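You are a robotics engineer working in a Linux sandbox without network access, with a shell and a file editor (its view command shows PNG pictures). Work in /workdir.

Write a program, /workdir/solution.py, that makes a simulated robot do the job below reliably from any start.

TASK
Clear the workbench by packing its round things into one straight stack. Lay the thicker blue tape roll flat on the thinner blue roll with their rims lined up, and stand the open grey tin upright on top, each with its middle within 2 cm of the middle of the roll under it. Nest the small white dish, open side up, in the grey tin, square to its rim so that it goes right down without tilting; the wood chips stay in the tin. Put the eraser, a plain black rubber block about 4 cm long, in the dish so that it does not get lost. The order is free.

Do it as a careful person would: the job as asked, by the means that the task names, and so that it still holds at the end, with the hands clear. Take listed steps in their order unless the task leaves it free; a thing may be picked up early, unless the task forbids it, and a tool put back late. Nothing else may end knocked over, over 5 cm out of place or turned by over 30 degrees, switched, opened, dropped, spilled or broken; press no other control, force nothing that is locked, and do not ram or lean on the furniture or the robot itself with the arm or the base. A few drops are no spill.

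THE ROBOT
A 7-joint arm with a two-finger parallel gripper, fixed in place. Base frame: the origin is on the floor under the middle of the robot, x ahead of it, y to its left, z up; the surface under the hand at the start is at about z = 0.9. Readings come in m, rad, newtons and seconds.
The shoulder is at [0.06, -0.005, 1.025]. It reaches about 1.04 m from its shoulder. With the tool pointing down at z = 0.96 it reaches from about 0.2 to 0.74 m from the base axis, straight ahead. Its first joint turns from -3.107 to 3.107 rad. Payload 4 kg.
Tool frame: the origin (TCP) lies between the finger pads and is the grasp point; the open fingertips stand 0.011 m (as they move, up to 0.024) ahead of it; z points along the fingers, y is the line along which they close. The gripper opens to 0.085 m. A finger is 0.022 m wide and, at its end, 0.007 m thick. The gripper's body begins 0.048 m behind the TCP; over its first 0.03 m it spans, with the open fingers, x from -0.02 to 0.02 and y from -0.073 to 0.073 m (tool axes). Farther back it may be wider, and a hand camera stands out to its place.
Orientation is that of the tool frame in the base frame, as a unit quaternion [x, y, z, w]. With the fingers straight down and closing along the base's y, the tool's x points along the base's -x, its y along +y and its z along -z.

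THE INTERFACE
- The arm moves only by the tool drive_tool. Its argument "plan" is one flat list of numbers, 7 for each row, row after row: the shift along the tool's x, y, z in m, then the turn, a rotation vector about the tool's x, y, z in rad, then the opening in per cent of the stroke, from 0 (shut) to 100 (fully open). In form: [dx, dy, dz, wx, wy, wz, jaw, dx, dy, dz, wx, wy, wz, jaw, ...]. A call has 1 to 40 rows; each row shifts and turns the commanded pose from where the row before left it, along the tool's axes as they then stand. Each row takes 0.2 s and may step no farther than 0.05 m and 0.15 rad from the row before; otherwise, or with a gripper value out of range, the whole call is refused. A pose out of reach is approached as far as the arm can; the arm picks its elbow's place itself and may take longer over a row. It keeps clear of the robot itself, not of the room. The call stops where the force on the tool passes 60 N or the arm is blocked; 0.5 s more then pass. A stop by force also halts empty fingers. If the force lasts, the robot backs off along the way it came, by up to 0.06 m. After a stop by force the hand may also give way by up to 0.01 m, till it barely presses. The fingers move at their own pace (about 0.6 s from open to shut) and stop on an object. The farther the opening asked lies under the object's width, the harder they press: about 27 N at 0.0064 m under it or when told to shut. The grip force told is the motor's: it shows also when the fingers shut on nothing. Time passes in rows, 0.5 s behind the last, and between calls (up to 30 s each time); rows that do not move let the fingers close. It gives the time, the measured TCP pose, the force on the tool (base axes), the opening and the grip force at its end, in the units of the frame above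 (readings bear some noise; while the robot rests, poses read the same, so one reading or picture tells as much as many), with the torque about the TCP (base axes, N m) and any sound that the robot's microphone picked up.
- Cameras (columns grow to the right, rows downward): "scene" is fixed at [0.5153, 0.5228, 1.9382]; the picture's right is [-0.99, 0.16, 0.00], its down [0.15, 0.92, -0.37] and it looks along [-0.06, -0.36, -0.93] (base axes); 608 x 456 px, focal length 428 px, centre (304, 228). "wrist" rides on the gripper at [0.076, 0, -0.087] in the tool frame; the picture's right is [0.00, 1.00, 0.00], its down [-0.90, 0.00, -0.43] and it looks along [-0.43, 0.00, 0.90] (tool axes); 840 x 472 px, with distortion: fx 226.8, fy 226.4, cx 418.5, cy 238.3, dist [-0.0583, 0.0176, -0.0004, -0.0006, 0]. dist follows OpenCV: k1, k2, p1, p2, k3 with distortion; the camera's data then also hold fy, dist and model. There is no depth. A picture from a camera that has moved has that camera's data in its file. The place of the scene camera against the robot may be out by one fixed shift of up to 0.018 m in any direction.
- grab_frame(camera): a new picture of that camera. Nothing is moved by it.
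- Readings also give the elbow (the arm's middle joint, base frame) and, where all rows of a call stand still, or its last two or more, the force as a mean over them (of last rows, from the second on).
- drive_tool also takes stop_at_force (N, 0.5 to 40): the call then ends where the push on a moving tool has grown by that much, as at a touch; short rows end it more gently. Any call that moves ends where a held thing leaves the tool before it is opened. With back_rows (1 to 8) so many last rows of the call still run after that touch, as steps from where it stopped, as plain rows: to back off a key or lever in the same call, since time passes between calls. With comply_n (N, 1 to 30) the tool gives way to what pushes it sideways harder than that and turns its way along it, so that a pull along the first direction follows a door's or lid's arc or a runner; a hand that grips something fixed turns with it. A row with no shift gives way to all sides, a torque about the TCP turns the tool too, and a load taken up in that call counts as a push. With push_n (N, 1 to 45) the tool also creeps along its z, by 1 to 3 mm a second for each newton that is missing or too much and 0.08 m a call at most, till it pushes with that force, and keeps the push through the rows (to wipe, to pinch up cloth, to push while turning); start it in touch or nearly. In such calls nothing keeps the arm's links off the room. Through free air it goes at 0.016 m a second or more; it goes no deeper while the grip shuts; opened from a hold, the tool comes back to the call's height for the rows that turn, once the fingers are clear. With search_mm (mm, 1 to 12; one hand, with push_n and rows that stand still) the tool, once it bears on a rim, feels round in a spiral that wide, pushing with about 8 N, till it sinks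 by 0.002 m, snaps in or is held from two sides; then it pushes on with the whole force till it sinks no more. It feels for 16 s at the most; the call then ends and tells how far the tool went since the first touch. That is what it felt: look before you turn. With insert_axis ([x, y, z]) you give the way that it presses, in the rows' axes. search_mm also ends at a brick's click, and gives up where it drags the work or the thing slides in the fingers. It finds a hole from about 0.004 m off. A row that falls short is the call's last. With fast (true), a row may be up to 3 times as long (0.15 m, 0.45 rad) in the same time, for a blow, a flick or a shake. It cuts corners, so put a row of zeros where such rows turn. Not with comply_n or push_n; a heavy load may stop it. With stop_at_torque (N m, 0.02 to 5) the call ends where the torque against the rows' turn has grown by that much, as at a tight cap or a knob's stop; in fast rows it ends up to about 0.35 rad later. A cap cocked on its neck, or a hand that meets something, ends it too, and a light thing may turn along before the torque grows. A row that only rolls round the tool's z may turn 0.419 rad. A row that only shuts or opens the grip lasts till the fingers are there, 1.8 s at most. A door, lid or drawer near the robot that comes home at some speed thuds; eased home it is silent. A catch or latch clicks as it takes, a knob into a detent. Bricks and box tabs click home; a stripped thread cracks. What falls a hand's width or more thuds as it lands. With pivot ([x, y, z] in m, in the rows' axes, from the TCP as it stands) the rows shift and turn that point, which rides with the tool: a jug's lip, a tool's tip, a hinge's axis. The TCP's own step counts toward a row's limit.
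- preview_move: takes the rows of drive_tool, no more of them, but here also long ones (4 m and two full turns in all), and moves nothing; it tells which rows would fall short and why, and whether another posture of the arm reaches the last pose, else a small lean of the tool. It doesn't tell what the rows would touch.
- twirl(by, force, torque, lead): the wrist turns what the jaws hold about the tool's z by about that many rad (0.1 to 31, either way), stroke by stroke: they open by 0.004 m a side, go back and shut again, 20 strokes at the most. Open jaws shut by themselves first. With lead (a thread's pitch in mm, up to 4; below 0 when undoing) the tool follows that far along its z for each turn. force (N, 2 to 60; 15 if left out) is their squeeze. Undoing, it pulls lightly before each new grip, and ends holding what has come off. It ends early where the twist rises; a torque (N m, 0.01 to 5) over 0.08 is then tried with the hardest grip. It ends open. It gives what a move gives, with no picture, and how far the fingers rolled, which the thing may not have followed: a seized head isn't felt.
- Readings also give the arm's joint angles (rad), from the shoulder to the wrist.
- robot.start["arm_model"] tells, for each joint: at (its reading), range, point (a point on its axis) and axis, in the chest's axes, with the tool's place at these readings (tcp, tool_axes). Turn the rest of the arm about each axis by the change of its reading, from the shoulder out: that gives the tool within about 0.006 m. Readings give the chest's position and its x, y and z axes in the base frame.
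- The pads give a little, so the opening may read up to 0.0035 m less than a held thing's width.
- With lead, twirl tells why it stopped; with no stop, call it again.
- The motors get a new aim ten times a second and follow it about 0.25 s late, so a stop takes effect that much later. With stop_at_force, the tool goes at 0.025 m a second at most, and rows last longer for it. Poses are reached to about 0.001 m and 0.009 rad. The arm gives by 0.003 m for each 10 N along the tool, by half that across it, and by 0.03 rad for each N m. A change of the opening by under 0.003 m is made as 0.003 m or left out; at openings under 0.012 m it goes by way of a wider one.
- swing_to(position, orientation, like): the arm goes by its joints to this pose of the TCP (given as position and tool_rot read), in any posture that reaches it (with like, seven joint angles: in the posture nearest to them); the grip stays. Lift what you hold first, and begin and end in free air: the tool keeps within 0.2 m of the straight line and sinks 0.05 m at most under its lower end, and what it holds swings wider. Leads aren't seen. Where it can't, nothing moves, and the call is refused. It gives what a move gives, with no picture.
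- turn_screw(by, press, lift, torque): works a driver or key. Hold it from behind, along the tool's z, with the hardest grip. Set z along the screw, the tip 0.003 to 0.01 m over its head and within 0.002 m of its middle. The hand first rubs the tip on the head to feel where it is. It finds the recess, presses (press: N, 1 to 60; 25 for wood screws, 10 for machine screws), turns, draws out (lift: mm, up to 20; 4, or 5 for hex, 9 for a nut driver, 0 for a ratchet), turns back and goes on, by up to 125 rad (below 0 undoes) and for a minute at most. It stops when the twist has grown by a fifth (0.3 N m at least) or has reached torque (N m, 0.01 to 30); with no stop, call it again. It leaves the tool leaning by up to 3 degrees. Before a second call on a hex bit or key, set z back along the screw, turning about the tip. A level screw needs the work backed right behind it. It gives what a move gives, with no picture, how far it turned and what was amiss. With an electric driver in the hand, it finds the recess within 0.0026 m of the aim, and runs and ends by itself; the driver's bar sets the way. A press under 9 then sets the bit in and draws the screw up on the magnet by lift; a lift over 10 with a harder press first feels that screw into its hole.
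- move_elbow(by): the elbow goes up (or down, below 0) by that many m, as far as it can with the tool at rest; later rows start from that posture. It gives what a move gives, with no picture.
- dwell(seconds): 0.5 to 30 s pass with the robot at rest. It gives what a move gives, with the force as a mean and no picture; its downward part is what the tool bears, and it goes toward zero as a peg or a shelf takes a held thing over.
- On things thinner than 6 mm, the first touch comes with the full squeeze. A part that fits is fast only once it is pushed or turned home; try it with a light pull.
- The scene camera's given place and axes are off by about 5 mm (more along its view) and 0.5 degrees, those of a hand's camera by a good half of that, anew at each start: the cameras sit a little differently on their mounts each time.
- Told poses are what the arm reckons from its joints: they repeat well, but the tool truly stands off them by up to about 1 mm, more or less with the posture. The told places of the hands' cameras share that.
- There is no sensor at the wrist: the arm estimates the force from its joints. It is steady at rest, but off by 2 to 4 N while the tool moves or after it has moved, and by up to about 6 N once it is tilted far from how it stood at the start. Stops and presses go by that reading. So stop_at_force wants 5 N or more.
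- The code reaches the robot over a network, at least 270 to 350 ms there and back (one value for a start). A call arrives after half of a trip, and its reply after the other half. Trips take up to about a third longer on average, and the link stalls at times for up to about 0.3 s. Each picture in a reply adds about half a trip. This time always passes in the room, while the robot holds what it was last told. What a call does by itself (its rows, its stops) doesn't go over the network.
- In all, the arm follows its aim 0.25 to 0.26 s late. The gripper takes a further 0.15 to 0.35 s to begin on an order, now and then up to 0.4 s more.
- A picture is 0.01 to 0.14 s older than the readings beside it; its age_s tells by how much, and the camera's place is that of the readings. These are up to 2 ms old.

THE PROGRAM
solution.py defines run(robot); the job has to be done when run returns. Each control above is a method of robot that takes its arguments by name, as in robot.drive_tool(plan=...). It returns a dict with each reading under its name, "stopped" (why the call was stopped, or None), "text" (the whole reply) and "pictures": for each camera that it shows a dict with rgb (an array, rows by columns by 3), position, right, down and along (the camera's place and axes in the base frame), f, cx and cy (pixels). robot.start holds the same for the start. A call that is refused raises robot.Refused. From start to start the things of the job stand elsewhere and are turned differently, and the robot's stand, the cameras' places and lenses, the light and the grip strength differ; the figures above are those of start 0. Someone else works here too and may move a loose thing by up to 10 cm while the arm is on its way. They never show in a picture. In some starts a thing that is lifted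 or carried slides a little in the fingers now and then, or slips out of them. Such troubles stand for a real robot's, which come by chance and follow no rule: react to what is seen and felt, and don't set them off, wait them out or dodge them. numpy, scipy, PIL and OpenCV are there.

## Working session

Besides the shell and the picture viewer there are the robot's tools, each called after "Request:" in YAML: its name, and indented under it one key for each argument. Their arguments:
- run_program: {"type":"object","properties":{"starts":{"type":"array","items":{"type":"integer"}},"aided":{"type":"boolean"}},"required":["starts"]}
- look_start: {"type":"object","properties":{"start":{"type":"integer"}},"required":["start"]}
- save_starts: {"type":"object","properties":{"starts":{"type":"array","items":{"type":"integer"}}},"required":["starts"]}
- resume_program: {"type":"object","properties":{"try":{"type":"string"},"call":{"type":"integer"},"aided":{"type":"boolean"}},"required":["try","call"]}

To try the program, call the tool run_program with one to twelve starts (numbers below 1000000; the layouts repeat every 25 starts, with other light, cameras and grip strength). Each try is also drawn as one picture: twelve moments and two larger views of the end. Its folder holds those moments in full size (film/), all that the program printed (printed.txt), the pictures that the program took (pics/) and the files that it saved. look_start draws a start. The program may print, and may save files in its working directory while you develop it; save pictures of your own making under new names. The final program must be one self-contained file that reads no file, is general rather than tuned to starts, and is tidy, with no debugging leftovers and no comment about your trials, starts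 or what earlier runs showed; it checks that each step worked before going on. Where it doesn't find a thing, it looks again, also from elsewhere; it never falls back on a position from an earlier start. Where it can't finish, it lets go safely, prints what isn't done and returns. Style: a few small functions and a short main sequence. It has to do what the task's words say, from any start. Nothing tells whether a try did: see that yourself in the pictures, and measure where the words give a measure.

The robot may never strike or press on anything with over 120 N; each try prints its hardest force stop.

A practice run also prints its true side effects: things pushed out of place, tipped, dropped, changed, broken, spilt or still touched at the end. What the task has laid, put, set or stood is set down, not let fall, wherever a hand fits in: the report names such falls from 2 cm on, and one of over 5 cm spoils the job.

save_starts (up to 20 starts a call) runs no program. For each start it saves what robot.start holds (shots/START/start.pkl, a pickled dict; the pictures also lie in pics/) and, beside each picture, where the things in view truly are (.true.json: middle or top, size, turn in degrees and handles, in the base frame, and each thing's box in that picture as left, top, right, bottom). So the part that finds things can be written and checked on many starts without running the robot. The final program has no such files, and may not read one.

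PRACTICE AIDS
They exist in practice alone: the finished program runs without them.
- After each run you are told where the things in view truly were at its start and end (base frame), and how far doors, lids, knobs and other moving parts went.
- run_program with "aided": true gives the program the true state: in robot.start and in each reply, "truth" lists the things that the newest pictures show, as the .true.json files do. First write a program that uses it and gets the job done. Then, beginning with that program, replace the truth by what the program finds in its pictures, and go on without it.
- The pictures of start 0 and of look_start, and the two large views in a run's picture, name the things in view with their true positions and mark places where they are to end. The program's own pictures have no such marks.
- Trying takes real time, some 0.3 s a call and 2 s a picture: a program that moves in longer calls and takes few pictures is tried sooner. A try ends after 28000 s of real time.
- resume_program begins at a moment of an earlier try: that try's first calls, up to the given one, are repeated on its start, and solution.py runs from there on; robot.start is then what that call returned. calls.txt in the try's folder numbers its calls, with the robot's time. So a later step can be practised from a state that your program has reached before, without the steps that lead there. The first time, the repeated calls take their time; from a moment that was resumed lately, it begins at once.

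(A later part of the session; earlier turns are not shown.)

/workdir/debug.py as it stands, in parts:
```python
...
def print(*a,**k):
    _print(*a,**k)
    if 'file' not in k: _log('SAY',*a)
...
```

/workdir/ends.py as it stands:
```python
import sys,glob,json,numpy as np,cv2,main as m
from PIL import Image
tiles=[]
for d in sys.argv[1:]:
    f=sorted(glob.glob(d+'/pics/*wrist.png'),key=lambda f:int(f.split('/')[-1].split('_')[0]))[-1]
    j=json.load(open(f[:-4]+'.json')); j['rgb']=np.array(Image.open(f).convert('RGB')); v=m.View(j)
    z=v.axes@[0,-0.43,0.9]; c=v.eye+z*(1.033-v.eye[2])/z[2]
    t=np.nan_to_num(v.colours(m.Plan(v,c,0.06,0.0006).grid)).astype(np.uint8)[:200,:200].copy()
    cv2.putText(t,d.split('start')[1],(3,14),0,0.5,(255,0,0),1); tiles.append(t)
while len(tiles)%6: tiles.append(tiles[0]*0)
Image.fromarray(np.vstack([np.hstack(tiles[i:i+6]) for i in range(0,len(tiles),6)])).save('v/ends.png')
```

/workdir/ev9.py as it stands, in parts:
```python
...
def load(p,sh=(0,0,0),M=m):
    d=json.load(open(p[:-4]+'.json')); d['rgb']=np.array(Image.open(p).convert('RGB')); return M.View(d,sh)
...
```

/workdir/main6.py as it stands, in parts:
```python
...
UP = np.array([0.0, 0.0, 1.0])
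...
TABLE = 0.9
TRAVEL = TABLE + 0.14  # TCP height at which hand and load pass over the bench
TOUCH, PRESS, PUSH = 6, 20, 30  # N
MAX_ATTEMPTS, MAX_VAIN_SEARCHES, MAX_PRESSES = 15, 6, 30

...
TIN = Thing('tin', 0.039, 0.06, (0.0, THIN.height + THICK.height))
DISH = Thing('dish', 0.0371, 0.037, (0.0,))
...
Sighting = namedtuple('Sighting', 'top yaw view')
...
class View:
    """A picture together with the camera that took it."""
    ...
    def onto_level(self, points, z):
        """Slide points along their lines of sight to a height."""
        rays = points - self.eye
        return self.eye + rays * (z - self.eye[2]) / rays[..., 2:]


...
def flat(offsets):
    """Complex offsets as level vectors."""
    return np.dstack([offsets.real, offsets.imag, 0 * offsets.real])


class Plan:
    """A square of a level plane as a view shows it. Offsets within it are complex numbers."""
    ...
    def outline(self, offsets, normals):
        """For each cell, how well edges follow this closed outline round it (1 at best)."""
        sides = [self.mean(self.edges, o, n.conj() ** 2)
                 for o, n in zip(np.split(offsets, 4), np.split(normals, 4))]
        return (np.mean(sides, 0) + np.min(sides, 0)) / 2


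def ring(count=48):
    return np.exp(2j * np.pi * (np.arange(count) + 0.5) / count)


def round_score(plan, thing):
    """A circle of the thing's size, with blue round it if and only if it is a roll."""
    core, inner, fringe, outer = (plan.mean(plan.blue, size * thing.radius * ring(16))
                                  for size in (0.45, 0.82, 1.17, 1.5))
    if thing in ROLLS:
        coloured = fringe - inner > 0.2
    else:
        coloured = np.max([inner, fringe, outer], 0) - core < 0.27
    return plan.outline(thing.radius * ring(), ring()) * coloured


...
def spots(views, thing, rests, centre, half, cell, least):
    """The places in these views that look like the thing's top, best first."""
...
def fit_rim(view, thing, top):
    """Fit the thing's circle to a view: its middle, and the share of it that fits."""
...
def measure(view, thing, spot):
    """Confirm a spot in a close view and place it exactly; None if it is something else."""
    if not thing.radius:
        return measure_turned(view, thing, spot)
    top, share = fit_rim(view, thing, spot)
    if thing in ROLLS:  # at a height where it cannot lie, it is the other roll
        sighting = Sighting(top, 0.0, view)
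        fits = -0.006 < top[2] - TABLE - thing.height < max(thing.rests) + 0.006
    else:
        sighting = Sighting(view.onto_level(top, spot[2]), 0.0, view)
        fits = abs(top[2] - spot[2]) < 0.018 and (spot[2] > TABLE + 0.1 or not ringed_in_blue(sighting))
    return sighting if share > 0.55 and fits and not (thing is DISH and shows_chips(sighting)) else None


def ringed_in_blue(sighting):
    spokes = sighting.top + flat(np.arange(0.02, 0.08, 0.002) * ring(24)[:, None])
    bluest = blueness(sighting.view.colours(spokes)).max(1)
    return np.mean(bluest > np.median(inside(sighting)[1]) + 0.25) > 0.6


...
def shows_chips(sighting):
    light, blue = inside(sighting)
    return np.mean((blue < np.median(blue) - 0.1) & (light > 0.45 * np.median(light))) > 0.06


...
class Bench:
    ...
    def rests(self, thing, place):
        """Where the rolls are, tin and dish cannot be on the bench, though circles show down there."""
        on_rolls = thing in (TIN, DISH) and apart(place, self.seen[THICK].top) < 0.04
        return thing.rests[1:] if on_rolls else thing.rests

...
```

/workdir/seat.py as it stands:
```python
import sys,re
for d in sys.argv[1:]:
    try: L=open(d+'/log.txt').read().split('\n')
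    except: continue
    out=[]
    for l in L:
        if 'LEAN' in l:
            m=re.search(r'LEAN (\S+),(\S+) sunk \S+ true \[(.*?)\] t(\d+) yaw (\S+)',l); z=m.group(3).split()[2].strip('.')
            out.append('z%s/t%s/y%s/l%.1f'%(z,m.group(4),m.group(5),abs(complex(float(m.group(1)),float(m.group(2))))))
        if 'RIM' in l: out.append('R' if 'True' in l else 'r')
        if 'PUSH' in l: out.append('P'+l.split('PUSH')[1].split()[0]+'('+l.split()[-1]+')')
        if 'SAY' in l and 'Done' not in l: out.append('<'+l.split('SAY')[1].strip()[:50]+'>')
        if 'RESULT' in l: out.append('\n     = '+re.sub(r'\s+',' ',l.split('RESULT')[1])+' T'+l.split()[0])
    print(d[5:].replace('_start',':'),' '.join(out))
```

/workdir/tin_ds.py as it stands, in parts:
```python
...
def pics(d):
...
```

Request:
run_program:
  starts: [4309,4313,4303,4307,4301,4315,4321,4324]
  aided: true

```text
start 4309: the program ran to its end; ended at 493 s after 274 calls; force stops 0; side effects: none; picture: runs/086_start4309/film.png
truly, at the start (base frame, m): blue masking tape roll middle [0.48, 0.441, 0.971], turned -45.0 degrees; masking tape middle [0.677, 0.303, 0.912], turned 97.0 degrees; scrap tin middle [0.794, 0.127, 0.93], turned 61.0 degrees; white oil dish middle [0.549, 0.149, 0.918], turned 29.0 degrees; black eraser middle [0.303, 0.663, 0.914], turned -39.0 degrees; fret spacing card middle [0.425, 0.281, 0.902], turned -107.0 degrees; blue pencil middle [0.381, 0.391, 0.906], turned -117.0 degrees; mahogany offcut middle [0.228, 0.352, 0.933], turned -90.0 degrees; wooden handscrew clamp middle [0.438, 0.458, 0.925], turned -108.0 degrees; inner handscrew handle middle [0.38, 0.461, 0.927], turned to -0.0 degrees (shut 0.0, open 360.0); outer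 handscrew handle middle [0.553, 0.404, 0.926], turned to -0.0 degrees (shut 0.0, open 360.0); handscrew jaw middle [0.49, 0.456, 0.925], turned to -0.0 degrees (shut -12.0, open 38.0); spiral notepad middle [0.336, 0.499, 0.905], turned -111.0 degrees; loose ebony fretboard middle [0.268, 0.554, 0.912], turned -132.0 degrees; green bench mat middle [0.247, 0.554, 0.901], turned -45.0 degrees; small glue bottle middle [0.246, 0.591, 0.911], turned -133.0 degrees
truly, at the end (base frame, m): blue masking tape roll middle [0.677, 0.305, 0.949], turned -61.0 degrees; masking tape middle [0.677, 0.303, 0.912], turned 97.0 degrees; scrap tin middle [0.681, 0.299, 1.003], turned 74.0 degrees; white oil dish middle [0.681, 0.299, 1.005], turned 49.0 degrees; black eraser middle [0.68, 0.3, 0.997], turned -143.0 degrees; fret spacing card middle [0.425, 0.281, 0.902], turned -107.0 degrees; outer handscrew handle middle [0.553, 0.404, 0.926], turned to -0.0 degrees (shut 0.0, open 360.0); blue pencil middle [0.381, 0.391, 0.906], turned -117.0 degrees; wooden handscrew clamp middle [0.438, 0.458, 0.925], turned -108.0 degrees; handscrew jaw middle [0.49, 0.456, 0.925], turned to -0.0 degrees (shut -12.0, open 38.0); mahogany offcut middle [0.228, 0.352, 0.933], turned -90.0 degrees; inner handscrew handle middle [0.38, 0.461, 0.927], turned to 0.0 degrees (shut 0.0, open 360.0); spiral notepad middle [0.336, 0.499, 0.905], turned -111.0 degrees
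truly, parts that move: inner handscrew handle turns from 0 (shut) to 360 (open) degrees: -0 at the start, -0 to -0 on the way, 0 at the end; outer handscrew handle turns from 0 (shut) to 360 (open) degrees: -0 at the start, -0 to -0 on the way, -0 at the end; handscrew jaw turns from -12 (shut) to 38 (open) degrees: -0 at the start, -0 to -0 on the way, -0 at the end; blue bar clamp handle turns from 0 (shut) to 360 (open) degrees: -0 at the start, -0 to -0 on the way, -0 at the end; blue bar clamp jaw slides from 0 (shut) to 420 (open) mm: 0 at the start, 0 to 0 on the way, 0 at the end
Done.

start 4313: the program ran to its end; ended at 346 s after 181 calls; force stops 0; side effects: none; picture: runs/086_start4313/film.png
truly, at the start (base frame, m): blue masking tape roll middle [0.516, 0.405, 0.971], turned -45.0 degrees; masking tape middle [0.827, 0.179, 0.912], turned 92.0 degrees; scrap tin middle [0.798, 0.014, 0.93], turned -134.0 degrees; white oil dish middle [0.56, 0.064, 0.918], turned -27.0 degrees; black eraser middle [0.338, 0.627, 0.914], turned -39.0 degrees; fret spacing card middle [0.46, 0.246, 0.902], turned -107.0 degrees; mahogany offcut middle [0.263, 0.317, 0.933], turned -90.0 degrees; blue pencil middle [0.416, 0.356, 0.906], turned -117.0 degrees
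truly, at the end (base frame, m): blue masking tape roll middle [0.827, 0.181, 0.949], turned -67.0 degrees; masking tape middle [0.827, 0.179, 0.912], turned 92.0 degrees; scrap tin middle [0.826, 0.175, 1.003], turned -115.0 degrees; white oil dish middle [0.826, 0.175, 1.006], turned -12.0 degrees; black eraser middle [0.827, 0.173, 0.997], turned -151.0 degrees; fret spacing card middle [0.46, 0.246, 0.902], turned -107.0 degrees; outer handscrew handle middle [0.588, 0.369, 0.926], turned to -0.0 degrees (shut 0.0, open 360.0); blue pencil middle [0.416, 0.356, 0.906], turned -117.0 degrees; mahogany offcut middle [0.263, 0.317, 0.933], turned -90.0 degrees; wooden handscrew clamp middle [0.473, 0.422, 0.925], turned -108.0 degrees; handscrew jaw middle [0.525, 0.421, 0.925], turned to -0.0 degrees (shut -12.0, open 38.0); inner handscrew handle middle [0.416, 0.425, 0.927], turned to 0.0 degrees (shut 0.0, open 360.0)
truly, parts that move: outer handscrew handle turns from 0 (shut) to 360 (open) degrees: -0 at the start, -0 to -0 on the way, -0 at the end; handscrew jaw turns from -12 (shut) to 38 (open) degrees: -0 at the start, -0 to -0 on the way, -0 at the end; inner handscrew handle turns from 0 (shut) to 360 (open) degrees: -0 at the start, -0 to -0 on the way, 0 at the end
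Setback: the tin slipped out of the fingers
Done.

start 4303: the program ran to its end; ended at 408 s after 221 calls; force stops 0; side effects: none; picture: runs/086_start4303/film.png
truly, at the start (base frame, m): blue masking tape roll middle [0.445, 0.405, 0.971], turned -45.0 degrees; masking tape middle [0.585, 0.184, 0.912], turned 29.0 degrees; scrap tin middle [0.732, -0.032, 0.93], turned 10.0 degrees; white oil dish middle [0.496, -0.001, 0.918], turned 3.0 degrees; black eraser middle [0.268, 0.627, 0.914], turned -39.0 degrees; fret spacing card middle [0.389, 0.246, 0.902], turned -107.0 degrees; blue pencil middle [0.346, 0.356, 0.906], turned -117.0 degrees; outer handscrew handle middle [0.518, 0.369, 0.926], turned to -0.0 degrees (shut 0.0, open 360.0); wooden handscrew clamp middle [0.402, 0.422, 0.925], turned -108.0 degrees; inner handscrew handle middle [0.345, 0.425, 0.927], turned to -0.0 degrees (shut 0.0, open 360.0); handscrew jaw middle [0.455, 0.421, 0.925], turned to -0.0 degrees (shut -12.0, open 38.0); mahogany offcut middle [0.193, 0.317, 0.933], turned -90.0 degrees; spiral notepad middle [0.301, 0.464, 0.905], turned -111.0 degrees; loose ebony fretboard middle [0.233, 0.518, 0.912], turned -132.0 degrees; green bench mat middle [0.212, 0.519, 0.901], turned -45.0 degrees; steel hook rule middle [0.374, 0.58, 0.907], turned -154.0 degrees
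truly, at the end (base frame, m): blue masking tape roll middle [0.585, 0.186, 0.949], turned -67.0 degrees; masking tape middle [0.585, 0.184, 0.912], turned 29.0 degrees; scrap tin middle [0.586, 0.181, 1.003], turned 28.0 degrees; white oil dish middle [0.586, 0.181, 1.005], turned 28.0 degrees; black eraser middle [0.585, 0.182, 0.997], turned -154.0 degrees; fret spacing card middle [0.389, 0.246, 0.902], turned -107.0 degrees; outer handscrew handle middle [0.518, 0.369, 0.926], turned to -0.0 degrees (shut 0.0, open 360.0); blue pencil middle [0.346, 0.356, 0.906], turned -117.0 degrees; handscrew jaw middle [0.455, 0.421, 0.925], turned to -0.0 degrees (shut -12.0, open 38.0); wooden handscrew clamp middle [0.402, 0.422, 0.925], turned -108.0 degrees; inner handscrew handle middle [0.345, 0.425, 0.927], turned to 0.0 degrees (shut 0.0, open 360.0); mahogany offcut middle [0.193, 0.317, 0.933], turned -90.0 degrees
truly, parts that move: outer handscrew handle turns from 0 (shut) to 360 (open) degrees: -0 at the start, -0 to -0 on the way, -0 at the end; inner handscrew handle turns from 0 (shut) to 360 (open) degrees: -0 at the start, -0 to -0 on the way, 0 at the end; handscrew jaw turns from -12 (shut) to 38 (open) degrees: -0 at the start, -0 to -0 on the way, -0 at the end
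Done.

start 4307: the program ran to its end; ended at 354 s after 194 calls; force stops 0; side effects: none; picture: runs/086_start4307/film.png
truly, at the start (base frame, m): blue masking tape roll middle [0.48, 0.37, 0.971], turned -45.0 degrees; masking tape middle [0.691, 0.308, 0.912], turned -52.0 degrees; scrap tin middle [0.794, 0.082, 0.93], turned -115.0 degrees; white oil dish middle [0.585, -0.007, 0.918], turned -112.0 degrees; black eraser middle [0.303, 0.592, 0.914], turned -39.0 degrees; mahogany offcut middle [0.228, 0.282, 0.933], turned -90.0 degrees; blue pencil middle [0.381, 0.32, 0.906], turned -117.0 degrees; inner handscrew handle middle [0.38, 0.39, 0.927], turned to -0.0 degrees (shut 0.0, open 360.0); fret spacing card middle [0.425, 0.211, 0.902], turned -107.0 degrees; wooden handscrew clamp middle [0.438, 0.387, 0.925], turned -108.0 degrees; spiral notepad middle [0.336, 0.429, 0.905], turned -111.0 degrees; loose ebony fretboard middle [0.268, 0.483, 0.912], turned -132.0 degrees; handscrew jaw middle [0.49, 0.386, 0.925], turned to -0.0 degrees (shut -12.0, open 38.0); green bench mat middle [0.247, 0.483, 0.901], turned -45.0 degrees; outer handscrew handle middle [0.553, 0.333, 0.926], turned to -0.0 degrees (shut 0.0, open 360.0); small glue bottle middle [0.246, 0.52, 0.911], turned -133.0 degrees
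truly, at the end (base frame, m): blue masking tape roll middle [0.691, 0.308, 0.949], turned -55.0 degrees; masking tape middle [0.691, 0.308, 0.912], turned -52.0 degrees; scrap tin middle [0.693, 0.302, 1.003], turned -93.0 degrees; white oil dish middle [0.693, 0.303, 1.005], turned -93.0 degrees; black eraser middle [0.693, 0.301, 0.997], turned -161.0 degrees; fret spacing card middle [0.425, 0.211, 0.902], turned -107.0 degrees; outer handscrew handle middle [0.553, 0.333, 0.926], turned to -0.0 degrees (shut 0.0, open 360.0); blue pencil middle [0.381, 0.32, 0.906], turned -117.0 degrees; wooden handscrew clamp middle [0.438, 0.387, 0.925], turned -108.0 degrees; handscrew jaw middle [0.49, 0.386, 0.925], turned to -0.0 degrees (shut -12.0, open 38.0); inner handscrew handle middle [0.38, 0.39, 0.927], turned to 0.0 degrees (shut 0.0, open 360.0); mahogany offcut middle [0.228, 0.282, 0.933], turned -90.0 degrees; spiral notepad middle [0.336, 0.429, 0.905], turned -111.0 degrees; loose ebony fretboard middle [0.268, 0.483, 0.912], turned -132.0 degrees
truly, parts that move: inner handscrew handle turns from 0 (shut) to 360 (open) degrees: -0 at the start, -0 to -0 on the way, 0 at the end; handscrew jaw turns from -12 (shut) to 38 (open) degrees: -0 at the start, -0 to -0 on the way, -0 at the end; outer handscrew handle turns from 0 (shut) to 360 (open) degrees: -0 at the start, -0 to -0 on the way, -0 at the end; blue bar clamp pad slides from 0 (shut) to 25 (open) mm: -0 at the start, -0 to -0 on the way, -0 at the end; blue bar clamp jaw slides from 0 (shut) to 420 (open) mm: 0 at the start, 0 to 0 on the way, 0 at the end; blue bar clamp handle turns from 0 (shut) to 360 (open) degrees: -0 at the start, -0 to -0 on the way, -0 at the end
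Done.

start 4301: the program ran to its end; ended at 310 s after 166 calls; force stops 0; side effects: none; picture: runs/086_start4301/film.png
truly, at the start (base frame, m): blue masking tape roll middle [0.48, 0.37, 0.971], turned -45.0 degrees; masking tape middle [0.76, 0.091, 0.912], turned 121.0 degrees; scrap tin middle [0.574, -0.048, 0.93], turned 3.0 degrees; white oil dish middle [0.605, 0.205, 0.918], turned 21.0 degrees; black eraser middle [0.303, 0.592, 0.914], turned -39.0 degrees; wood chip middle [0.575, -0.066, 0.908], turned 3.0 degrees; wood chip middle [0.574, -0.048, 0.908], turned 7.0 degrees; wood chip middle [0.573, -0.03, 0.908], turned 11.0 degrees
truly, at the end (base frame, m): blue masking tape roll middle [0.764, 0.093, 0.949], turned -76.0 degrees; masking tape middle [0.76, 0.091, 0.912], turned 121.0 degrees; scrap tin middle [0.764, 0.086, 1.003], turned 15.0 degrees; white oil dish middle [0.764, 0.086, 1.005], turned 15.0 degrees; black eraser middle [0.765, 0.086, 0.997], turned -165.0 degrees; fret spacing card middle [0.425, 0.21, 0.902], turned -107.0 degrees; outer handscrew handle middle [0.553, 0.333, 0.926], turned to -0.0 degrees (shut 0.0, open 360.0); blue pencil middle [0.381, 0.32, 0.906], turned -117.0 degrees; handscrew jaw middle [0.49, 0.386, 0.925], turned to -0.0 degrees (shut -12.0, open 38.0); wooden handscrew clamp middle [0.438, 0.387, 0.925], turned -108.0 degrees; mahogany offcut middle [0.228, 0.281, 0.933], turned -90.0 degrees; inner handscrew handle middle [0.381, 0.39, 0.927], turned to 0.0 degrees (shut 0.0, open 360.0)
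truly, parts that move: outer handscrew handle turns from 0 (shut) to 360 (open) degrees: -0 at the start, -0 to -0 on the way, -0 at the end; handscrew jaw turns from -12 (shut) to 38 (open) degrees: -0 at the start, -0 to -0 on the way, -0 at the end; blue bar clamp jaw slides from 0 (shut) to 420 (open) mm: 0 at the start, 0 to 0 on the way, 0 at the end; blue bar clamp handle turns from 0 (shut) to 360 (open) degrees: -0 at the start, -0 to -0 on the way, -0 at the end; inner handscrew handle turns from 0 (shut) to 360 (open) degrees: -0 at the start, -0 to -0 on the way, 0 at the end
Done.

start 4315: the program ran to its end; ended at 312 s after 169 calls; force stops 0; side effects: none; picture: runs/086_start4315/film.png
truly, at the start (base frame, m): blue masking tape roll middle [0.445, 0.405, 0.971], turned -45.0 degrees; masking tape middle [0.682, 0.099, 0.912], turned 50.0 degrees; scrap tin middle [0.517, 0.015, 0.93], turned -174.0 degrees; white oil dish middle [0.458, 0.125, 0.918], turned -142.0 degrees; black eraser middle [0.268, 0.627, 0.914], turned -39.0 degrees; fret spacing card middle [0.389, 0.246, 0.902], turned -107.0 degrees; blue pencil middle [0.346, 0.356, 0.906], turned -117.0 degrees; outer handscrew handle middle [0.518, 0.369, 0.926], turned to -0.0 degrees (shut 0.0, open 360.0); wooden handscrew clamp middle [0.402, 0.422, 0.925], turned -108.0 degrees; handscrew jaw middle [0.455, 0.421, 0.925], turned to -0.0 degrees (shut -12.0, open 38.0); inner handscrew handle middle [0.345, 0.425, 0.927], turned to -0.0 degrees (shut 0.0, open 360.0); mahogany offcut middle [0.193, 0.317, 0.933], turned -90.0 degrees; wood chip middle [0.515, 0.033, 0.908], turned -174.0 degrees; wood chip middle [0.517, 0.015, 0.908], turned -170.0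 degrees; spiral notepad middle [0.301, 0.464, 0.905], turned -111.0 degrees; wood chip middle [0.519, -0.003, 0.908], turned -166.0 degrees
truly, at the end (base frame, m): blue masking tape roll middle [0.681, 0.098, 0.949], turned -77.0 degrees; masking tape middle [0.682, 0.099, 0.912], turned 50.0 degrees; scrap tin middle [0.681, 0.092, 1.003], turned -167.0 degrees; white oil dish middle [0.682, 0.092, 1.005], turned -142.0 degrees; black eraser middle [0.682, 0.09, 0.997], turned -161.0 degrees; fret spacing card middle [0.389, 0.246, 0.902], turned -107.0 degrees; outer handscrew handle middle [0.518, 0.369, 0.926], turned to -0.0 degrees (shut 0.0, open 360.0); blue pencil middle [0.346, 0.356, 0.906], turned -117.0 degrees
truly, parts that move: outer handscrew handle turns from 0 (shut) to 360 (open) degrees: -0 at the start, -0 to -0 on the way, -0 at the end; handscrew jaw turns from -12 (shut) to 38 (open) degrees: -0 at the start, -0 to -0 on the way, -0 at the end; inner handscrew handle turns from 0 (shut) to 360 (open) degrees: -0 at the start, -0 to -0 on the way, 0 at the end; blue bar clamp jaw slides from 0 (shut) to 420 (open) mm: 0 at the start, 0 to 0 on the way, 0 at the end; grey bar clamp jaw slides from 0 (shut) to 420 (open) mm: 0 at the start, 0 to 0 on the way, 0 at the end
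Done.

start 4321: the program ran to its end; ended at 443 s after 242 calls; force stops 0; side effects: none; picture: runs/086_start4321/film.png
truly, at the start (base frame, m): blue masking tape roll middle [0.516, 0.405, 0.971], turned -45.0 degrees; masking tape middle [0.784, 0.308, 0.912], turned -15.0 degrees; scrap tin middle [0.751, -0.107, 0.93], turned -134.0 degrees; white oil dish middle [0.68, 0.16, 0.918], turned -23.0 degrees; black eraser middle [0.338, 0.627, 0.914], turned -39.0 degrees; fret spacing card middle [0.46, 0.246, 0.902], turned -107.0 degrees; mahogany offcut middle [0.263, 0.317, 0.933], turned -90.0 degrees; blue pencil middle [0.416, 0.356, 0.906], turned -117.0 degrees; inner handscrew handle middle [0.416, 0.425, 0.927], turned to -0.0 degrees (shut 0.0, open 360.0); wooden handscrew clamp middle [0.473, 0.422, 0.925], turned -108.0 degrees; outer handscrew handle middle [0.588, 0.369, 0.926], turned to -0.0 degrees (shut 0.0, open 360.0); blue bar clamp middle [0.495, -0.014, 0.734], turned -45.0 degrees; handscrew jaw middle [0.525, 0.421, 0.925], turned to -0.0 degrees (shut -12.0, open 38.0)
truly, at the end (base frame, m): blue masking tape roll middle [0.783, 0.31, 0.949], turned -58.0 degrees; masking tape middle [0.784, 0.308, 0.912], turned -15.0 degrees; scrap tin middle [0.785, 0.306, 1.003], turned -98.0 degrees; white oil dish middle [0.785, 0.306, 1.005], turned -21.0 degrees; black eraser middle [0.784, 0.307, 0.997], turned -160.0 degrees; fret spacing card middle [0.46, 0.246, 0.902], turned -107.0 degrees; blue pencil middle [0.416, 0.356, 0.906], turned -117.0 degrees; outer handscrew handle middle [0.588, 0.369, 0.926], turned to -0.0 degrees (shut 0.0, open 360.0); wooden handscrew clamp middle [0.473,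 0.422, 0.925], turned -108.0 degrees; mahogany offcut middle [0.263, 0.317, 0.933], turned -90.0 degrees; handscrew jaw middle [0.525, 0.421, 0.925], turned to -0.0 degrees (shut -12.0, open 38.0); inner handscrew handle middle [0.416, 0.425, 0.927], turned to 0.0 degrees (shut 0.0, open 360.0); spiral notepad middle [0.371, 0.464, 0.905], turned -111.0 degrees
truly, parts that move: inner handscrew handle turns from 0 (shut) to 360 (open) degrees: -0 at the start, -0 to -0 on the way, 0 at the end; outer handscrew handle turns from 0 (shut) to 360 (open) degrees: -0 at the start, -0 to -0 on the way, -0 at the end; handscrew jaw turns from -12 (shut) to 38 (open) degrees: -0 at the start, -0 to -0 on the way, -0 at the end; blue bar clamp handle turns from 0 (shut) to 360 (open) degrees: -0 at the start, -0 to -0 on the way, -0 at the end; blue bar clamp jaw slides from 0 (shut) to 420 (open) mm: 0 at the start, 0 to 0 on the way, 0 at the end; blue bar clamp pad slides from 0 (shut) to 25 (open) mm: -0 at the start, -0 to -0 on the way, -0 at the end; grey bar clamp handle turns from 0 (shut) to 360 (open) degrees: 0 at the start, 0 to 0 on the way, 0 at the end
Done.

start 4324: the program ran to its end; ended at 370 s after 196 calls; force stops 0; side effects: none; picture: runs/086_start4324/film.png
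truly, at the start (base frame, m): blue masking tape roll middle [0.516, 0.405, 0.971], turned -45.0 degrees; masking tape middle [0.832, 0.273, 0.912], turned -123.0 degrees; scrap tin middle [0.729, -0.135, 0.93], turned -43.0 degrees; white oil dish middle [0.589, 0.073, 0.918], turned 68.0 degrees; black eraser middle [0.339, 0.627, 0.914], turned -39.0 degrees; fret spacing card middle [0.46, 0.246, 0.902], turned -107.0 degrees; wood chip middle [0.717, -0.148, 0.908], turned -43.0 degrees; wood chip middle [0.729, -0.135, 0.908], turned -39.0 degrees; blue bar clamp pad middle [0.556, -0.074, 0.747], slid to -0.0 (shut 0.0, open 0.025)
truly, at the end (base frame, m): blue masking tape roll middle [0.831, 0.274, 0.949], turned -60.0 degrees; masking tape middle [0.832, 0.273, 0.912], turned -123.0 degrees; scrap tin middle [0.832, 0.269, 1.003], turned -15.0 degrees; white oil dish middle [0.832, 0.269, 1.005], turned 88.0 degrees; black eraser middle [0.83, 0.268, 0.997], turned -152.0 degrees; fret spacing card middle [0.46, 0.246, 0.902], turned -107.0 degrees; outer handscrew handle middle [0.588, 0.369, 0.926], turned to -0.0 degrees (shut 0.0, open 360.0); blue pencil middle [0.417, 0.356, 0.906], turned -117.0 degrees; mahogany offcut middle [0.263, 0.317, 0.933], turned -90.0 degrees; wooden handscrew clamp middle [0.473, 0.422, 0.925], turned -108.0 degrees; handscrew jaw middle [0.526, 0.421, 0.925], turned to -0.0 degrees (shut -12.0, open 38.0); inner handscrew handle middle [0.416, 0.425, 0.927], turned to 0.0 degrees (shut 0.0, open 360.0); spiral notepad middle [0.371, 0.464, 0.905], turned -111.0 degrees
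truly, parts that move: blue bar clamp pad slides from 0 (shut) to 25 (open) mm: -0 at the start, -0 to -0 on the way, -0 at the end; outer handscrew handle turns from 0 (shut) to 360 (open) degrees: -0 at the start, -0 to -0 on the way, -0 at the end; handscrew jaw turns from -12 (shut) to 38 (open) degrees: -0 at the start, -0 to -0 on the way, -0 at the end; inner handscrew handle turns from 0 (shut) to 360 (open) degrees: -0 at the start, -0 to -0 on the way, 0 at the end; blue bar clamp jaw slides from 0 (shut) to 420 (open) mm: 0 at the start, 0 to 0 on the way, 0 at the end; blue bar clamp handle turns from 0 (shut) to 360 (open) degrees: -0 at the start, -0 to -0 on the way, -0 at the end
Done.
```

```bash
cd /workdir; python3 seat.py runs/086*; grep -c "was blocked" runs/086*/log.txt | tr '\n' ' '; for d in runs/086*; do grep "fit tin" $d/log.txt | tail -2 | cut -c1-90; done
```

```text
086:4301 z12/t3/y0/l2.6 R z11/t0/y0/l0.7 P4.1(10) z7/t2/y0/l0.7 P8.5(14) z2/t1/y0/l0.9 P10.0(16) 
     =  thick roll [ 4. 2. 37.] t0 tin [ 0. -7. 54.] t0 dish [0. 0. 2.] t0 eraser [ 1. 0. -8.] t0 T310.2
086:4303 z16/t2/y-11/l1.5 R z16/t4/y-11/l2.5 R z16/t7/y-10/l7.1 r z16/t5/y-10/l3.6 r z16/t4/y-9/l3.1 R z16/t9/y-8/l5.9 R z15/t5/y-4/l3.3 R z12/t5/y0/l3.5 R z11/t2/y0/l1.3 P4.3(9) z7/t1/y0/l0.5 P8.5(13) z3/t1/y0/l1.4 P10.4(16) 
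     =  thick roll [ 0. 2. 37.] t0 tin [ 1. -5. 54.] t0 dish [0. 0. 2.] t0 eraser [-1. 1. -8.] t0 T407.9
086:4307 z15/t1/y8/l0.4 R z15/t3/y8/l1.8 R z15/t6/y6/l3.8 r z13/t2/y1/l1.1 R z12/t1/y0/l0.7 P4.1(10) z7/t1/y0/l0.8 P8.4(14) z3/t2/y0/l1.2 P9.9(16) 
     =  thick roll [ 0. 0. 37.] t0 tin [ 2. -6. 54.] t0 dish [0. 1. 2.] t1 eraser [ 0. -2. -8.] t1 T353.8
086:4309 z16/t2/y-12/l1.2 R z16/t5/y-12/l2.8 R z16/t7/y12/l4.2 r z16/t5/y12/l3.3 R z16/t6/y12/l3.4 R z17/t10/y12/l6.1 r z16/t6/y-12/l3.7 R z16/t8/y-12/l6.9 r z16/t5/y-12/l3.0 r z16/t8/y-12/l4.7 r z16/t6/y-11/l3.6 R z16/t7/y-10/l6.1 R z16/t12/y-8/l8.9 r z15/t6/y-6/l3.4 R z14/t8/y-4/l4.8 R z12/t4/y-0/l2.4 R z11/t0/y-0/l0.1 P4.0(10) z7/t1/y-0/l0.4 P8.2(13) z2/t1/y-0/l0.4 P10.0(16) 
     =  thick roll [ 0. 2. 37.] t0 tin [ 4. -6. 54.] t0 dish [0. 0. 2.] t0 eraser [-1. 1. -8.] t0 T492.9
086:4313 z11/t5/y0/l2.6 R z11/t4/y-1/l2.1 P4.0(7) z8/t1/y-1/l0.2 P8.4(12) z4/t2/y-1/l1.0 P11.2(16) <Setback: the tin slipped out of the fingers> 
     =  thick roll [ 0. 2. 37.] t0 tin [-1. -6. 54.] t0 dish [0. 0. 3.] t0 eraser [ 1. -2. -9.] t0 T345.8
086:4315 z14/t1/y-4/l0.4 R z14/t4/y-2/l2.4 R z11/t0/y0/l0.1 P4.4(9) z7/t2/y0/l0.8 P8.8(14) z3/t1/y0/l1.3 P10.4(16) 
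     =  thick roll [-1. -1. 37.] t0 tin [ 0. -6. 54.] t0 dish [1. 0. 2.] t1 eraser [ 0. -2. -8.] t1 T312.3
086:4321 z16/t1/y12/l0.8 R z16/t4/y12/l1.8 R z16/t6/y12/l6.2 r z17/t10/y11/l6.4 r z16/t6/y11/l3.6 r z16/t5/y11/l3.0 R z16/t8/y10/l6.7 r z16/t14/y8/l0.1 R z16/t14/y8/l8.1 R z13/t5/y1/l3.4 R z11/t1/y-0/l0.3 P4.6(11) z6/t0/y1/l0.4 P8.9(14) z2/t1/y-0/l0.4 P9.8(16) 
     =  thick roll [-1. 2. 37.] t0 tin [ 2. -4. 54.] t0 dish [0. 0. 2.] t0 eraser [-1. 1. -8.] t0 T442.5
086:4324 z15/t2/y-10/l1.4 R z15/t4/y-9/l2.3 R z15/t6/y-7/l3.9 R z13/t4/y-1/l2.5 R z12/t1/y0/l0.8 P4.1(10) z7/t2/y0/l0.7 P8.3(14) z3/t2/y0/l0.4 P9.9(16) 
     =  thick roll [-1. 1. 37.] t0 tin [ 1. -5. 54.] t0 dish [0. 0. 2.] t0 eraser [-2. -1. -8.] t0 T369.4
runs/086_start4301/log.txt:0 runs/086_start4303/log.txt:0 runs/086_start4307/log.txt:0 runs/086_start4309/log.txt:0 runs/086_start4313/log.txt:0 runs/086_start4315/log.txt:0 runs/086_start4321/log.txt:0 runs/086_start4324/log.txt:0 278.9    fit tin moved [0.7 0.1 3. ] err [ 1.5 -1.2  3. ] share 0.72
307.8    fit tin moved [-0.2 -0.5  2.5] err [ 0.5 -0.7  2.5] share 0.75
376.9    fit tin moved [1.  0.5 1. ] err [0.6 1.7 1. ] share 0.78
405.8    fit tin moved [-1.4  3.4  7.1] err [-0.8  3.8  7.1] share 0.65
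320.9    fit tin moved [-0.1  0.2  1.1] err [ 0.  -0.7  1.1] share 0.74
351.4    fit tin moved [-2.7  2.4  9.5] err [-3.3  1.1  9.5] share 0.58
460.9    fit tin moved [ 0.8  0.8 -0.2] err [ 0.6 -1.3 -0.2] share 0.78
490.6    fit tin moved [-0.1  1.2  3.8] err [-0.1 -1.4  3.8] share 0.75
313.5    fit tin moved [ 0.7  0.7 -1.2] err [ 0.8  0.4 -1.2] share 0.70
342.8    fit tin moved [-3.6  0.9  1.8] err [-1.1 -0.2  1.8] share 0.72
282.1    fit tin moved [1.1 0.7 1.2] err [0.5 0.6 1.2] share 0.72
310.1    fit tin moved [-0.6  2.5  8.9] err [-0.7  2.5  8.9] share 0.58
408.8    fit tin moved [0.4 0.1 0.9] err [-0.2  1.4  0.9] share 0.84
439.5    fit tin moved [-0.9 -0.8  7.6] err [-14.4  -2.1   7.6] share 0.60
336.8    fit tin moved [1.1 0.7 2.5] err [-1.   0.1  2.5] share 0.72
366.2    fit tin moved [-2.5 -1.3  0.7] err [-1.3 -1.3  0.7] share 0.84
```

```bash
cd /workdir; tail -12 runs/086_start4321/log.txt | cut -c1-170; python3 tin_ds.py; python3 tin_e.py main6; python3 ends.py runs/086*
```

```text
432.2 INHAND slide [ 0.4  0.  -1.3] tin [0.785, 0.306, 1.003] t0
433.5   mv 237   [0.7842 0.3061 1.0213] F [-1.0, 0.1, 0.5] w 0.0853 g 0.0 held None j [ 0.5  0.9  0.4  0.7 -0.4  1.1  0.2]  
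435.1   mv 238   [0.7842 0.3059 1.0572] F [-1.2, -0.5, 0.1] w 0.0853 g 0.1 held None j [ 0.5  0.9  0.4  0.5 -0.4  1.3  0.1]  
435.1 LOOSE tin [0.785, 0.306, 1.003] t0
437.3   mv 239   [0.7845 0.3059 1.1008] F [0.5, 1.0, -0.5] w 0.0853 g 0.0 held None j [ 0.5  0.9  0.4  0.5 -0.4  1.3  0.1]  
439.5   mv 240   [0.6894 0.2693 1.1138] F [0.5, 0.1, 0.6] w 0.0853 g 0.0 held None j [ 0.5  0.8  0.4  0.5 -0.3  1.6  0.1]  
439.5    fit tin moved [-0.9 -0.8  7.6] err [-14.4  -2.1   7.6] share 0.60
439.5 FOUND tin [0.772  0.3045 1.033 ] err [-13.   -1.5   0. ] chips 0.00 dark 0.18 calls 3
442.5   mv 242   [0.4732 0.1749 1.2018] F [0.5, 0.8, 0.4] w 0.0853 g 0.2 held None j [ 0.6  0.4  0.4  0.9 -0.2  1.9  0.1]  
442.5 SAY Done.
442.5 END cpu 11 thick roll [0.783, 0.31, 0.949] t0 | thin roll [0.784, 0.308, 0.912] t0 | tin [0.785, 0.306, 1.003] t0 | dish [0.785, 0.306, 1.005] t0 | eraser [0.784, 0
442.5 RESULT thick roll [-1.  2. 37.] t0 tin [ 2. -4. 54.] t0 dish [0. 0. 2.] t0 eraser [-1.  1. -8.] t0
Counter({'flush': 597, 'empty': 183, 'flush-stack': 151, 'empty-held': 115, 'sunk': 108, 'sunk-stack': 32, 'empty-stack': 17, 'empty-stack-held': 14})
empty        n 183 nospot 0 fail 0 wronglevel 0 xy [1.02 2.54 3.02] dz [ 0.63  3.44  5.14  6.99 10.95] share [0.68 0.72 0.82]
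empty-held   n 115 nospot 0 fail 0 wronglevel 0 xy [1.03 2.02 3.1 ] dz [0.14 1.76 4.56 6.03 7.19] share [0.69 0.73 0.83]
empty-stack  n 17 nospot 0 fail 2 wronglevel 0 xy [2.01 3.04 3.44] dz [1.46 1.79 7.13 8.76 8.94] share [0.52 0.54 0.7 ]
empty-stack-held n 14 nospot 0 fail 0 wronglevel 0 xy [0.84 2.71 2.87] dz [-4.26 -4.02  2.07  5.69  5.7 ] share [0.62 0.64 0.8 ]
flush        n 597 nospot 0 fail 0 wronglevel 0 xy [1.21 2.61 5.5 ] dz [-11.42  -1.18   1.14   3.97   5.55] share [0.57 0.88 0.97]
flush-stack  n 151 nospot 0 fail 7 wronglevel 0 xy [1.1  2.96 5.29] dz [-2.14 -0.52  0.78  8.67  9.91] share [0.47 0.58 0.86]
sunk         n 108 nospot 0 fail 0 wronglevel 0 xy [1.11 2.15 2.76] dz [-4.13 -2.97  0.4   2.67  3.63] share [0.62 0.69 0.79]
sunk-stack   n 32 nospot 0 fail 1 wronglevel 0 xy [1.02 3.17 3.62] dz [0.27 0.67 2.65 7.87 8.66] share [0.53 0.66 0.76]/workdir/tin_ds.py:26: RuntimeWarning: invalid value encountered in arccos
  if np.degrees(np.arccos(ray@R[:,2]/np.linalg.norm(ray)))>25 or np.linalg.norm(ray)>0.27: continue
/workdir/tin_ds.py:27: RuntimeWarning: invalid value encountered in arccos
  if not l['held'] and np.degrees(np.arccos(ray@R[:,2]/np.linalg.norm(ray)))>8: continue
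```

View /workdir/v/ends.png

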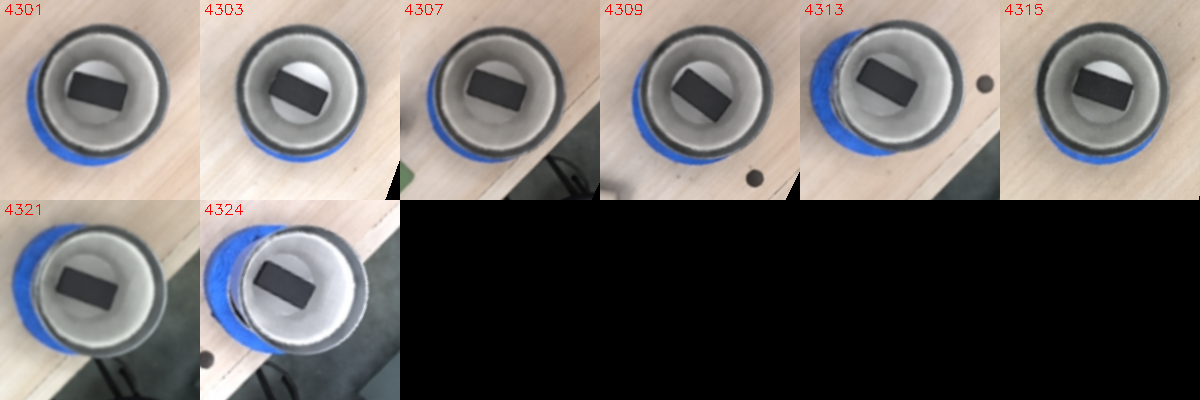

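```bash
cd /workdir; cat > tin_m.py <<'E'
import pickle,json,sys,numpy as np
from multiprocessing import Pool
import main6 as M
from PIL import Image
np.set_printoptions(precision=2,suppress=True,linewidth=170)
D=pickle.load(open('tin.pkl','rb'))
def view(l):
    p=json.load(open(l['file'][:-4]+'.json')); p['rgb']=np.array(Image.open(l['file']).convert('RGB'))
    return M.View(p,np.array(l['shift']))
def circ(plan,r,d):
    pts=plan.view.onto_level(plan.centre+M.flat(r*M.ring())[0]-d*M.UP,plan.centre[2])-plan.centre
    return plan.outline(pts@[1,1j,0],M.ring())
def one(l):
    v=view(l); c=np.array(l['truth']['tin']['centre'])+0.03*M.UP
    out=[]
    for ph in ([0,0,0],[0.0007,0.0007,0]):
        plan=M.Plan(v,c+ph,0.075,0.0015)
        a=circ(plan,0.039,0); b=circ(plan,0.0371,0.01); f=circ(plan,0.0235,0.044)
        row=[]
        for s in (a,(a+0.5*b)/1.5,(a+b)/2,(a+b+f)/3):
            d=abs(plan.offsets); k=np.unravel_index((s*(d<0.025)).argmax(),s.shape)
            row+=[s[d<0.005].max(),s[d<0.005].max()-s[(d>0.007)&(d<0.025)].max(),d[k]*1000]
        out.append(row)
    out=np.array(out); r=out.min(0); r[2::3]=out.max(0)[2::3]
    return r
if __name__=='__main__':
    R=np.array(Pool(4).map(one,D)); K=np.array([l['kind'] for l in D])
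    for k in np.unique(K):
        r=R[K==k]; print('%-17s %3d'%(k,len(r)),' | '.join('s %.2f m %.2f %.2f e %.1f'%(r[:,i].min(),r[:,i+1].min(),np.percentile(r[:,i+1],10),r[:,i+2].max()) for i in range(0,12,3)))
E
python3 tin_m.py
```

```text
empty             183 s 0.87 m 0.26 0.43 e 3.4 | s 0.58 m 0.12 0.16 e 6.4 | s 0.43 m -0.06 0.01 e 11.4 | s 0.33 m -0.16 -0.07 e 12.8
empty-held        115 s 0.89 m 0.29 0.44 e 4.2 | s 0.59 m 0.13 0.18 e 4.7 | s 0.44 m -0.04 0.03 e 9.1 | s 0.31 m -0.14 -0.06 e 10.8
empty-stack        17 s 0.80 m 0.26 0.28 e 3.4 | s 0.60 m 0.03 0.04 e 4.7 | s 0.51 m -0.09 -0.08 e 21.8 | s 0.39 m -0.10 -0.08 e 19.5
empty-stack-held   14 s 0.75 m 0.25 0.31 e 3.4 | s 0.58 m 0.02 0.04 e 4.2 | s 0.50 m -0.10 -0.09 e 20.9 | s 0.40 m -0.00 0.01 e 15.3
flush             597 s 0.85 m -0.02 0.28 e 7.6 | s 0.84 m -0.03 0.21 e 8.1 | s 0.82 m -0.03 0.18 e 8.1 | s 0.60 m -0.03 0.11 e 6.7
flush-stack       151 s 0.79 m -0.06 0.00 e 9.5 | s 0.79 m 0.02 0.05 e 6.2 | s 0.80 m 0.04 0.08 e 4.7 | s 0.60 m 0.02 0.06 e 6.4
sunk              108 s 0.90 m 0.22 0.33 e 3.4 | s 0.87 m 0.20 0.26 e 3.0 | s 0.88 m 0.18 0.22 e 3.0 | s 0.73 m 0.13 0.19 e 3.0
sunk-stack         32 s 0.84 m -0.02 0.02 e 13.6 | s 0.85 m 0.06 0.08 e 3.4 | s 0.86 m 0.07 0.09 e 3.4 | s 0.65 m 0.08 0.13 e 3.4
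```

```bash
cd /workdir; grep -n "TABLE + 0.1\b" main6.py; python3 - <<'E'
import re
s=open('main6.py').read()
def rep(a,b):
    global s
    assert s.count(a)==1,(s.count(a),a)
    s=s.replace(a,b)
s=re.sub(r'TABLE \+ 0\.1\b(?!\d)','STACKED',s)
rep("TOUCH, PRESS, PUSH =","STACKED = TABLE + 0.1  # of the round things, only the tin on the rolls has its top above this\nTOUCH, PRESS, PUSH =")
rep("MAX_PRESSES = 15, 6, 30","MAX_PRESSES = 15, 6, 45")
rep('''    return plan.outline(thing.radius * ring(), ring()) * coloured
''','''    score = plan.outline(thing.radius * ring(), ring())
    if plan.centre[2] > STACKED and thing is TIN:  # the dish's rim, lower down in it, helps to place it
        rim = plan.view.onto_level(plan.centre + flat(DISH.radius * ring())[0] - 0.01 * UP, plan.centre[2])
        score = (2 * score + plan.outline((rim - plan.centre) @ [1, 1j, 0], ring())) / 3
    return score * coloured
''')
rep('''        fits = -0.006 < top[2] - TABLE - thing.height < max(thing.rests) + 0.006
    else:
        sighting = Sighting(view.onto_level(top, spot[2]), 0.0, view)
        fits = abs(top[2] - spot[2]) < 0.018 and (spot[2] > STACKED or not ringed_in_blue(sighting))
    return sighting if share > 0.55 and fits and not (thing is DISH and shows_chips(sighting)) else None
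''','''        fits = share > 0.55 and -0.006 < top[2] - TABLE - thing.height < max(thing.rests) + 0.006
    else:
        sighting = Sighting(view.onto_level(top, spot[2]), 0.0, view)
        clear = share > 0.45 if spot[2] > STACKED else share > 0.55 and not ringed_in_blue(sighting)
        fits = clear and abs(top[2] - spot[2]) < 0.018
    return sighting if fits and not (thing is DISH and shows_chips(sighting)) else None
''')
open('main6.py','w').write(s)
E
grep -n "STACKED" main6.py; awk 'length>110{print FILENAME": "FNR": "length}' main6.py; python3 tin_e.py main6
```

```text
296:        fits = abs(top[2] - spot[2]) < 0.018 and (spot[2] > TABLE + 0.1 or not ringed_in_blue(sighting))
535:                    self.arm.tin_lifted = sighting.top[2] > TABLE + 0.1
708:    if arm.tin_lifted and bench.recall(TIN).top[2] > TABLE + 0.1:  # it hides the rolls
22:STACKED = TABLE + 0.1  # of the round things, only the tin on the rolls has its top above this
194:    if plan.centre[2] > STACKED and thing is TIN:  # the dish's rim, lower down in it, helps to place it
301:        clear = share > 0.45 if spot[2] > STACKED else share > 0.55 and not ringed_in_blue(sighting)
541:                    self.arm.tin_lifted = sighting.top[2] > STACKED
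714:    if arm.tin_lifted and bench.recall(TIN).top[2] > STACKED:  # it hides the rolls
empty        n 183 nospot 0 fail 0 wronglevel 0 xy [1.02 2.54 3.02] dz [ 0.63  3.44  5.14  6.99 10.95] share [0.68 0.72 0.82]
empty-held   n 115 nospot 0 fail 0 wronglevel 0 xy [1.03 2.02 3.1 ] dz [0.14 1.76 4.56 6.03 7.19] share [0.69 0.73 0.83]
empty-stack  n 17 nospot 0 fail 0 wronglevel 0 xy [2.04 3.29 3.37] dz [1.86 1.89 7.13 8.98 9.68] share [0.53 0.55 0.69]
empty-stack-held n 14 nospot 0 fail 0 wronglevel 0 xy [1.09 2.71 2.87] dz [-4.45 -3.95  2.07  8.3   8.71] share [0.51 0.52 0.77]
flush        n 597 nospot 0 fail 0 wronglevel 0 xy [1.21 2.61 5.5 ] dz [-11.42  -1.18   1.14   3.97   5.55] share [0.57 0.88 0.97]
flush-stack  n 151 nospot 0 fail 0 wronglevel 0 xy [1.09 2.86 3.57] dz [-2.12 -0.57  0.78  7.68  9.95] share [0.5  0.63 0.87]
sunk         n 108 nospot 0 fail 0 wronglevel 0 xy [1.11 2.15 2.76] dz [-4.13 -2.97  0.4   2.67  3.63] share [0.62 0.69 0.79]
sunk-stack   n 32 nospot 0 fail 0 wronglevel 0 xy [0.98 3.2  3.62] dz [0.63 0.69 2.71 7.87 8.66] share [0.53 0.65 0.77]
```

```bash
cd /workdir; cat > tin_fp.py <<'E'
import glob,os,json,random,numpy as np,warnings
warnings.simplefilter('ignore')
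from multiprocessing import Pool
import main6 as M
from PIL import Image
src=open('tin_ds.py').read().split('out=[]')[0]; exec(src)
D=[]
for d in sorted(glob.glob('runs/*')):
    if int(d[5:8])<62 or not os.path.exists(d+'/pics.jsonl'): continue
    D+=[l for l in pics(d) if l['cam']=='wrist' and 'tin' in l['truth'] and l['truth']['tin']['centre'][2]<0.97 and l['held']!='tin']
random.seed(0); D=random.sample(D,min(700,len(D)))
def one(l):
    p=json.load(open(l['file'][:-4]+'.json')); p['rgb']=np.array(Image.open(l['file']).convert('RGB'))
    v=M.View(p,np.array(l['shift'])); z=np.array(l['R'])[:,2]; c=v.eye+z*(1.033-v.eye[2])/z[2]
    out=[]
    for f in M.spots([v],M.TIN,M.TIN.rests[1:],c,0.05,0.0015,0.45)[:1]:
        top,share=M.fit_rim(v,M.TIN,f); out.append((l.get('want'),l['held'],round(share,2),round((top-f)[2]*1000),M.measure(v,M.TIN,f) is not None,l['file'],round(v.eye[2],2)))
    return out
if __name__=='__main__':
    R=sum(Pool(4).map(one,D),[]); print(len(D),len(R),sum(r[4] for r in R))
    for r in [r for r in R if r[4]][:25]: print(r)
E
python3 tin_fp.py
```

```text
700 136 69
('thick roll', None, np.float64(0.46), 1, True, 'runs/083_start4213/pics/017_wrist.png', np.float64(1.17))
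('thick roll', None, np.float64(0.49), 3, True, 'runs/078_start4000/pics/012_wrist.png', np.float64(1.18))
('thick roll', None, np.float64(0.49), 0, True, 'runs/079_start4047/pics/030_wrist.png', np.float64(1.17))
('thick roll', None, np.float64(0.48), -5, True, 'runs/083_start4215/pics/022_wrist.png', np.float64(1.16))
('thick roll', None, np.float64(0.49), 1, True, 'runs/078_start4013/pics/012_wrist.png', np.float64(1.15))
('thick roll', None, np.float64(0.49), 6, True, 'runs/086_start4313/pics/019_wrist.png', np.float64(1.16))
('thick roll', None, np.float64(0.52), 2, True, 'runs/086_start4315/pics/012_wrist.png', np.float64(1.16))
('thick roll', None, np.float64(0.46), 5, True, 'runs/080_start4121/pics/019_wrist.png', np.float64(1.16))
('thick roll', None, np.float64(0.49), 0, True, 'runs/078_start4001/pics/012_wrist.png', np.float64(1.17))
('thick roll', None, np.float64(0.51), -1, True, 'runs/078_start4001/pics/014_wrist.png', np.float64(1.16))
('thick roll', None, np.float64(0.5), -2, True, 'runs/079_start4002/pics/014_wrist.png', np.float64(1.16))
('thick roll', None, np.float64(0.49), -2, True, 'runs/078_start4000/pics/017_wrist.png', np.float64(1.16))
('thick roll', None, np.float64(0.46), -3, True, 'runs/080_start4110/pics/022_wrist.png', np.float64(1.16))
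('thick roll', None, np.float64(0.48), -1, True, 'runs/078_start4000/pics/028_wrist.png', np.float64(1.16))
('thick roll', None, np.float64(0.5), -8, True, 'runs/078_start4022/pics/011_wrist.png', np.float64(1.18))
('thick roll', None, np.float64(0.47), -2, True, 'runs/080_start4110/pics/019_wrist.png', np.float64(1.16))
('thick roll', None, np.float64(0.46), -1, True, 'runs/086_start4303/pics/028_wrist.png', np.float64(1.16))
('thick roll', None, np.float64(0.48), 0, True, 'runs/078_start4015/pics/014_wrist.png', np.float64(1.16))
('thick roll', None, np.float64(0.6), 4, True, 'runs/086_start4313/pics/051_wrist.png', np.float64(1.15))
('thick roll', None, np.float64(0.54), -4, True, 'runs/078_start4013/pics/019_wrist.png', np.float64(1.16))
('thick roll', None, np.float64(0.5), -15, True, 'runs/080_start4115/pics/007_wrist.png', np.float64(1.17))
('thick roll', None, np.float64(0.46), -1, True, 'runs/086_start4301/pics/028_wrist.png', np.float64(1.16))
('thick roll', None, np.float64(0.52), -2, True, 'runs/080_start4110/pics/017_wrist.png', np.float64(1.16))
('thick roll', None, np.float64(0.48), 0, True, 'runs/086_start4303/pics/017_wrist.png', np.float64(1.16))
('thick roll', None, np.float64(0.48), -14, True, 'runs/078_start4009/pics/016_wrist.png', np.float64(1.16))
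```

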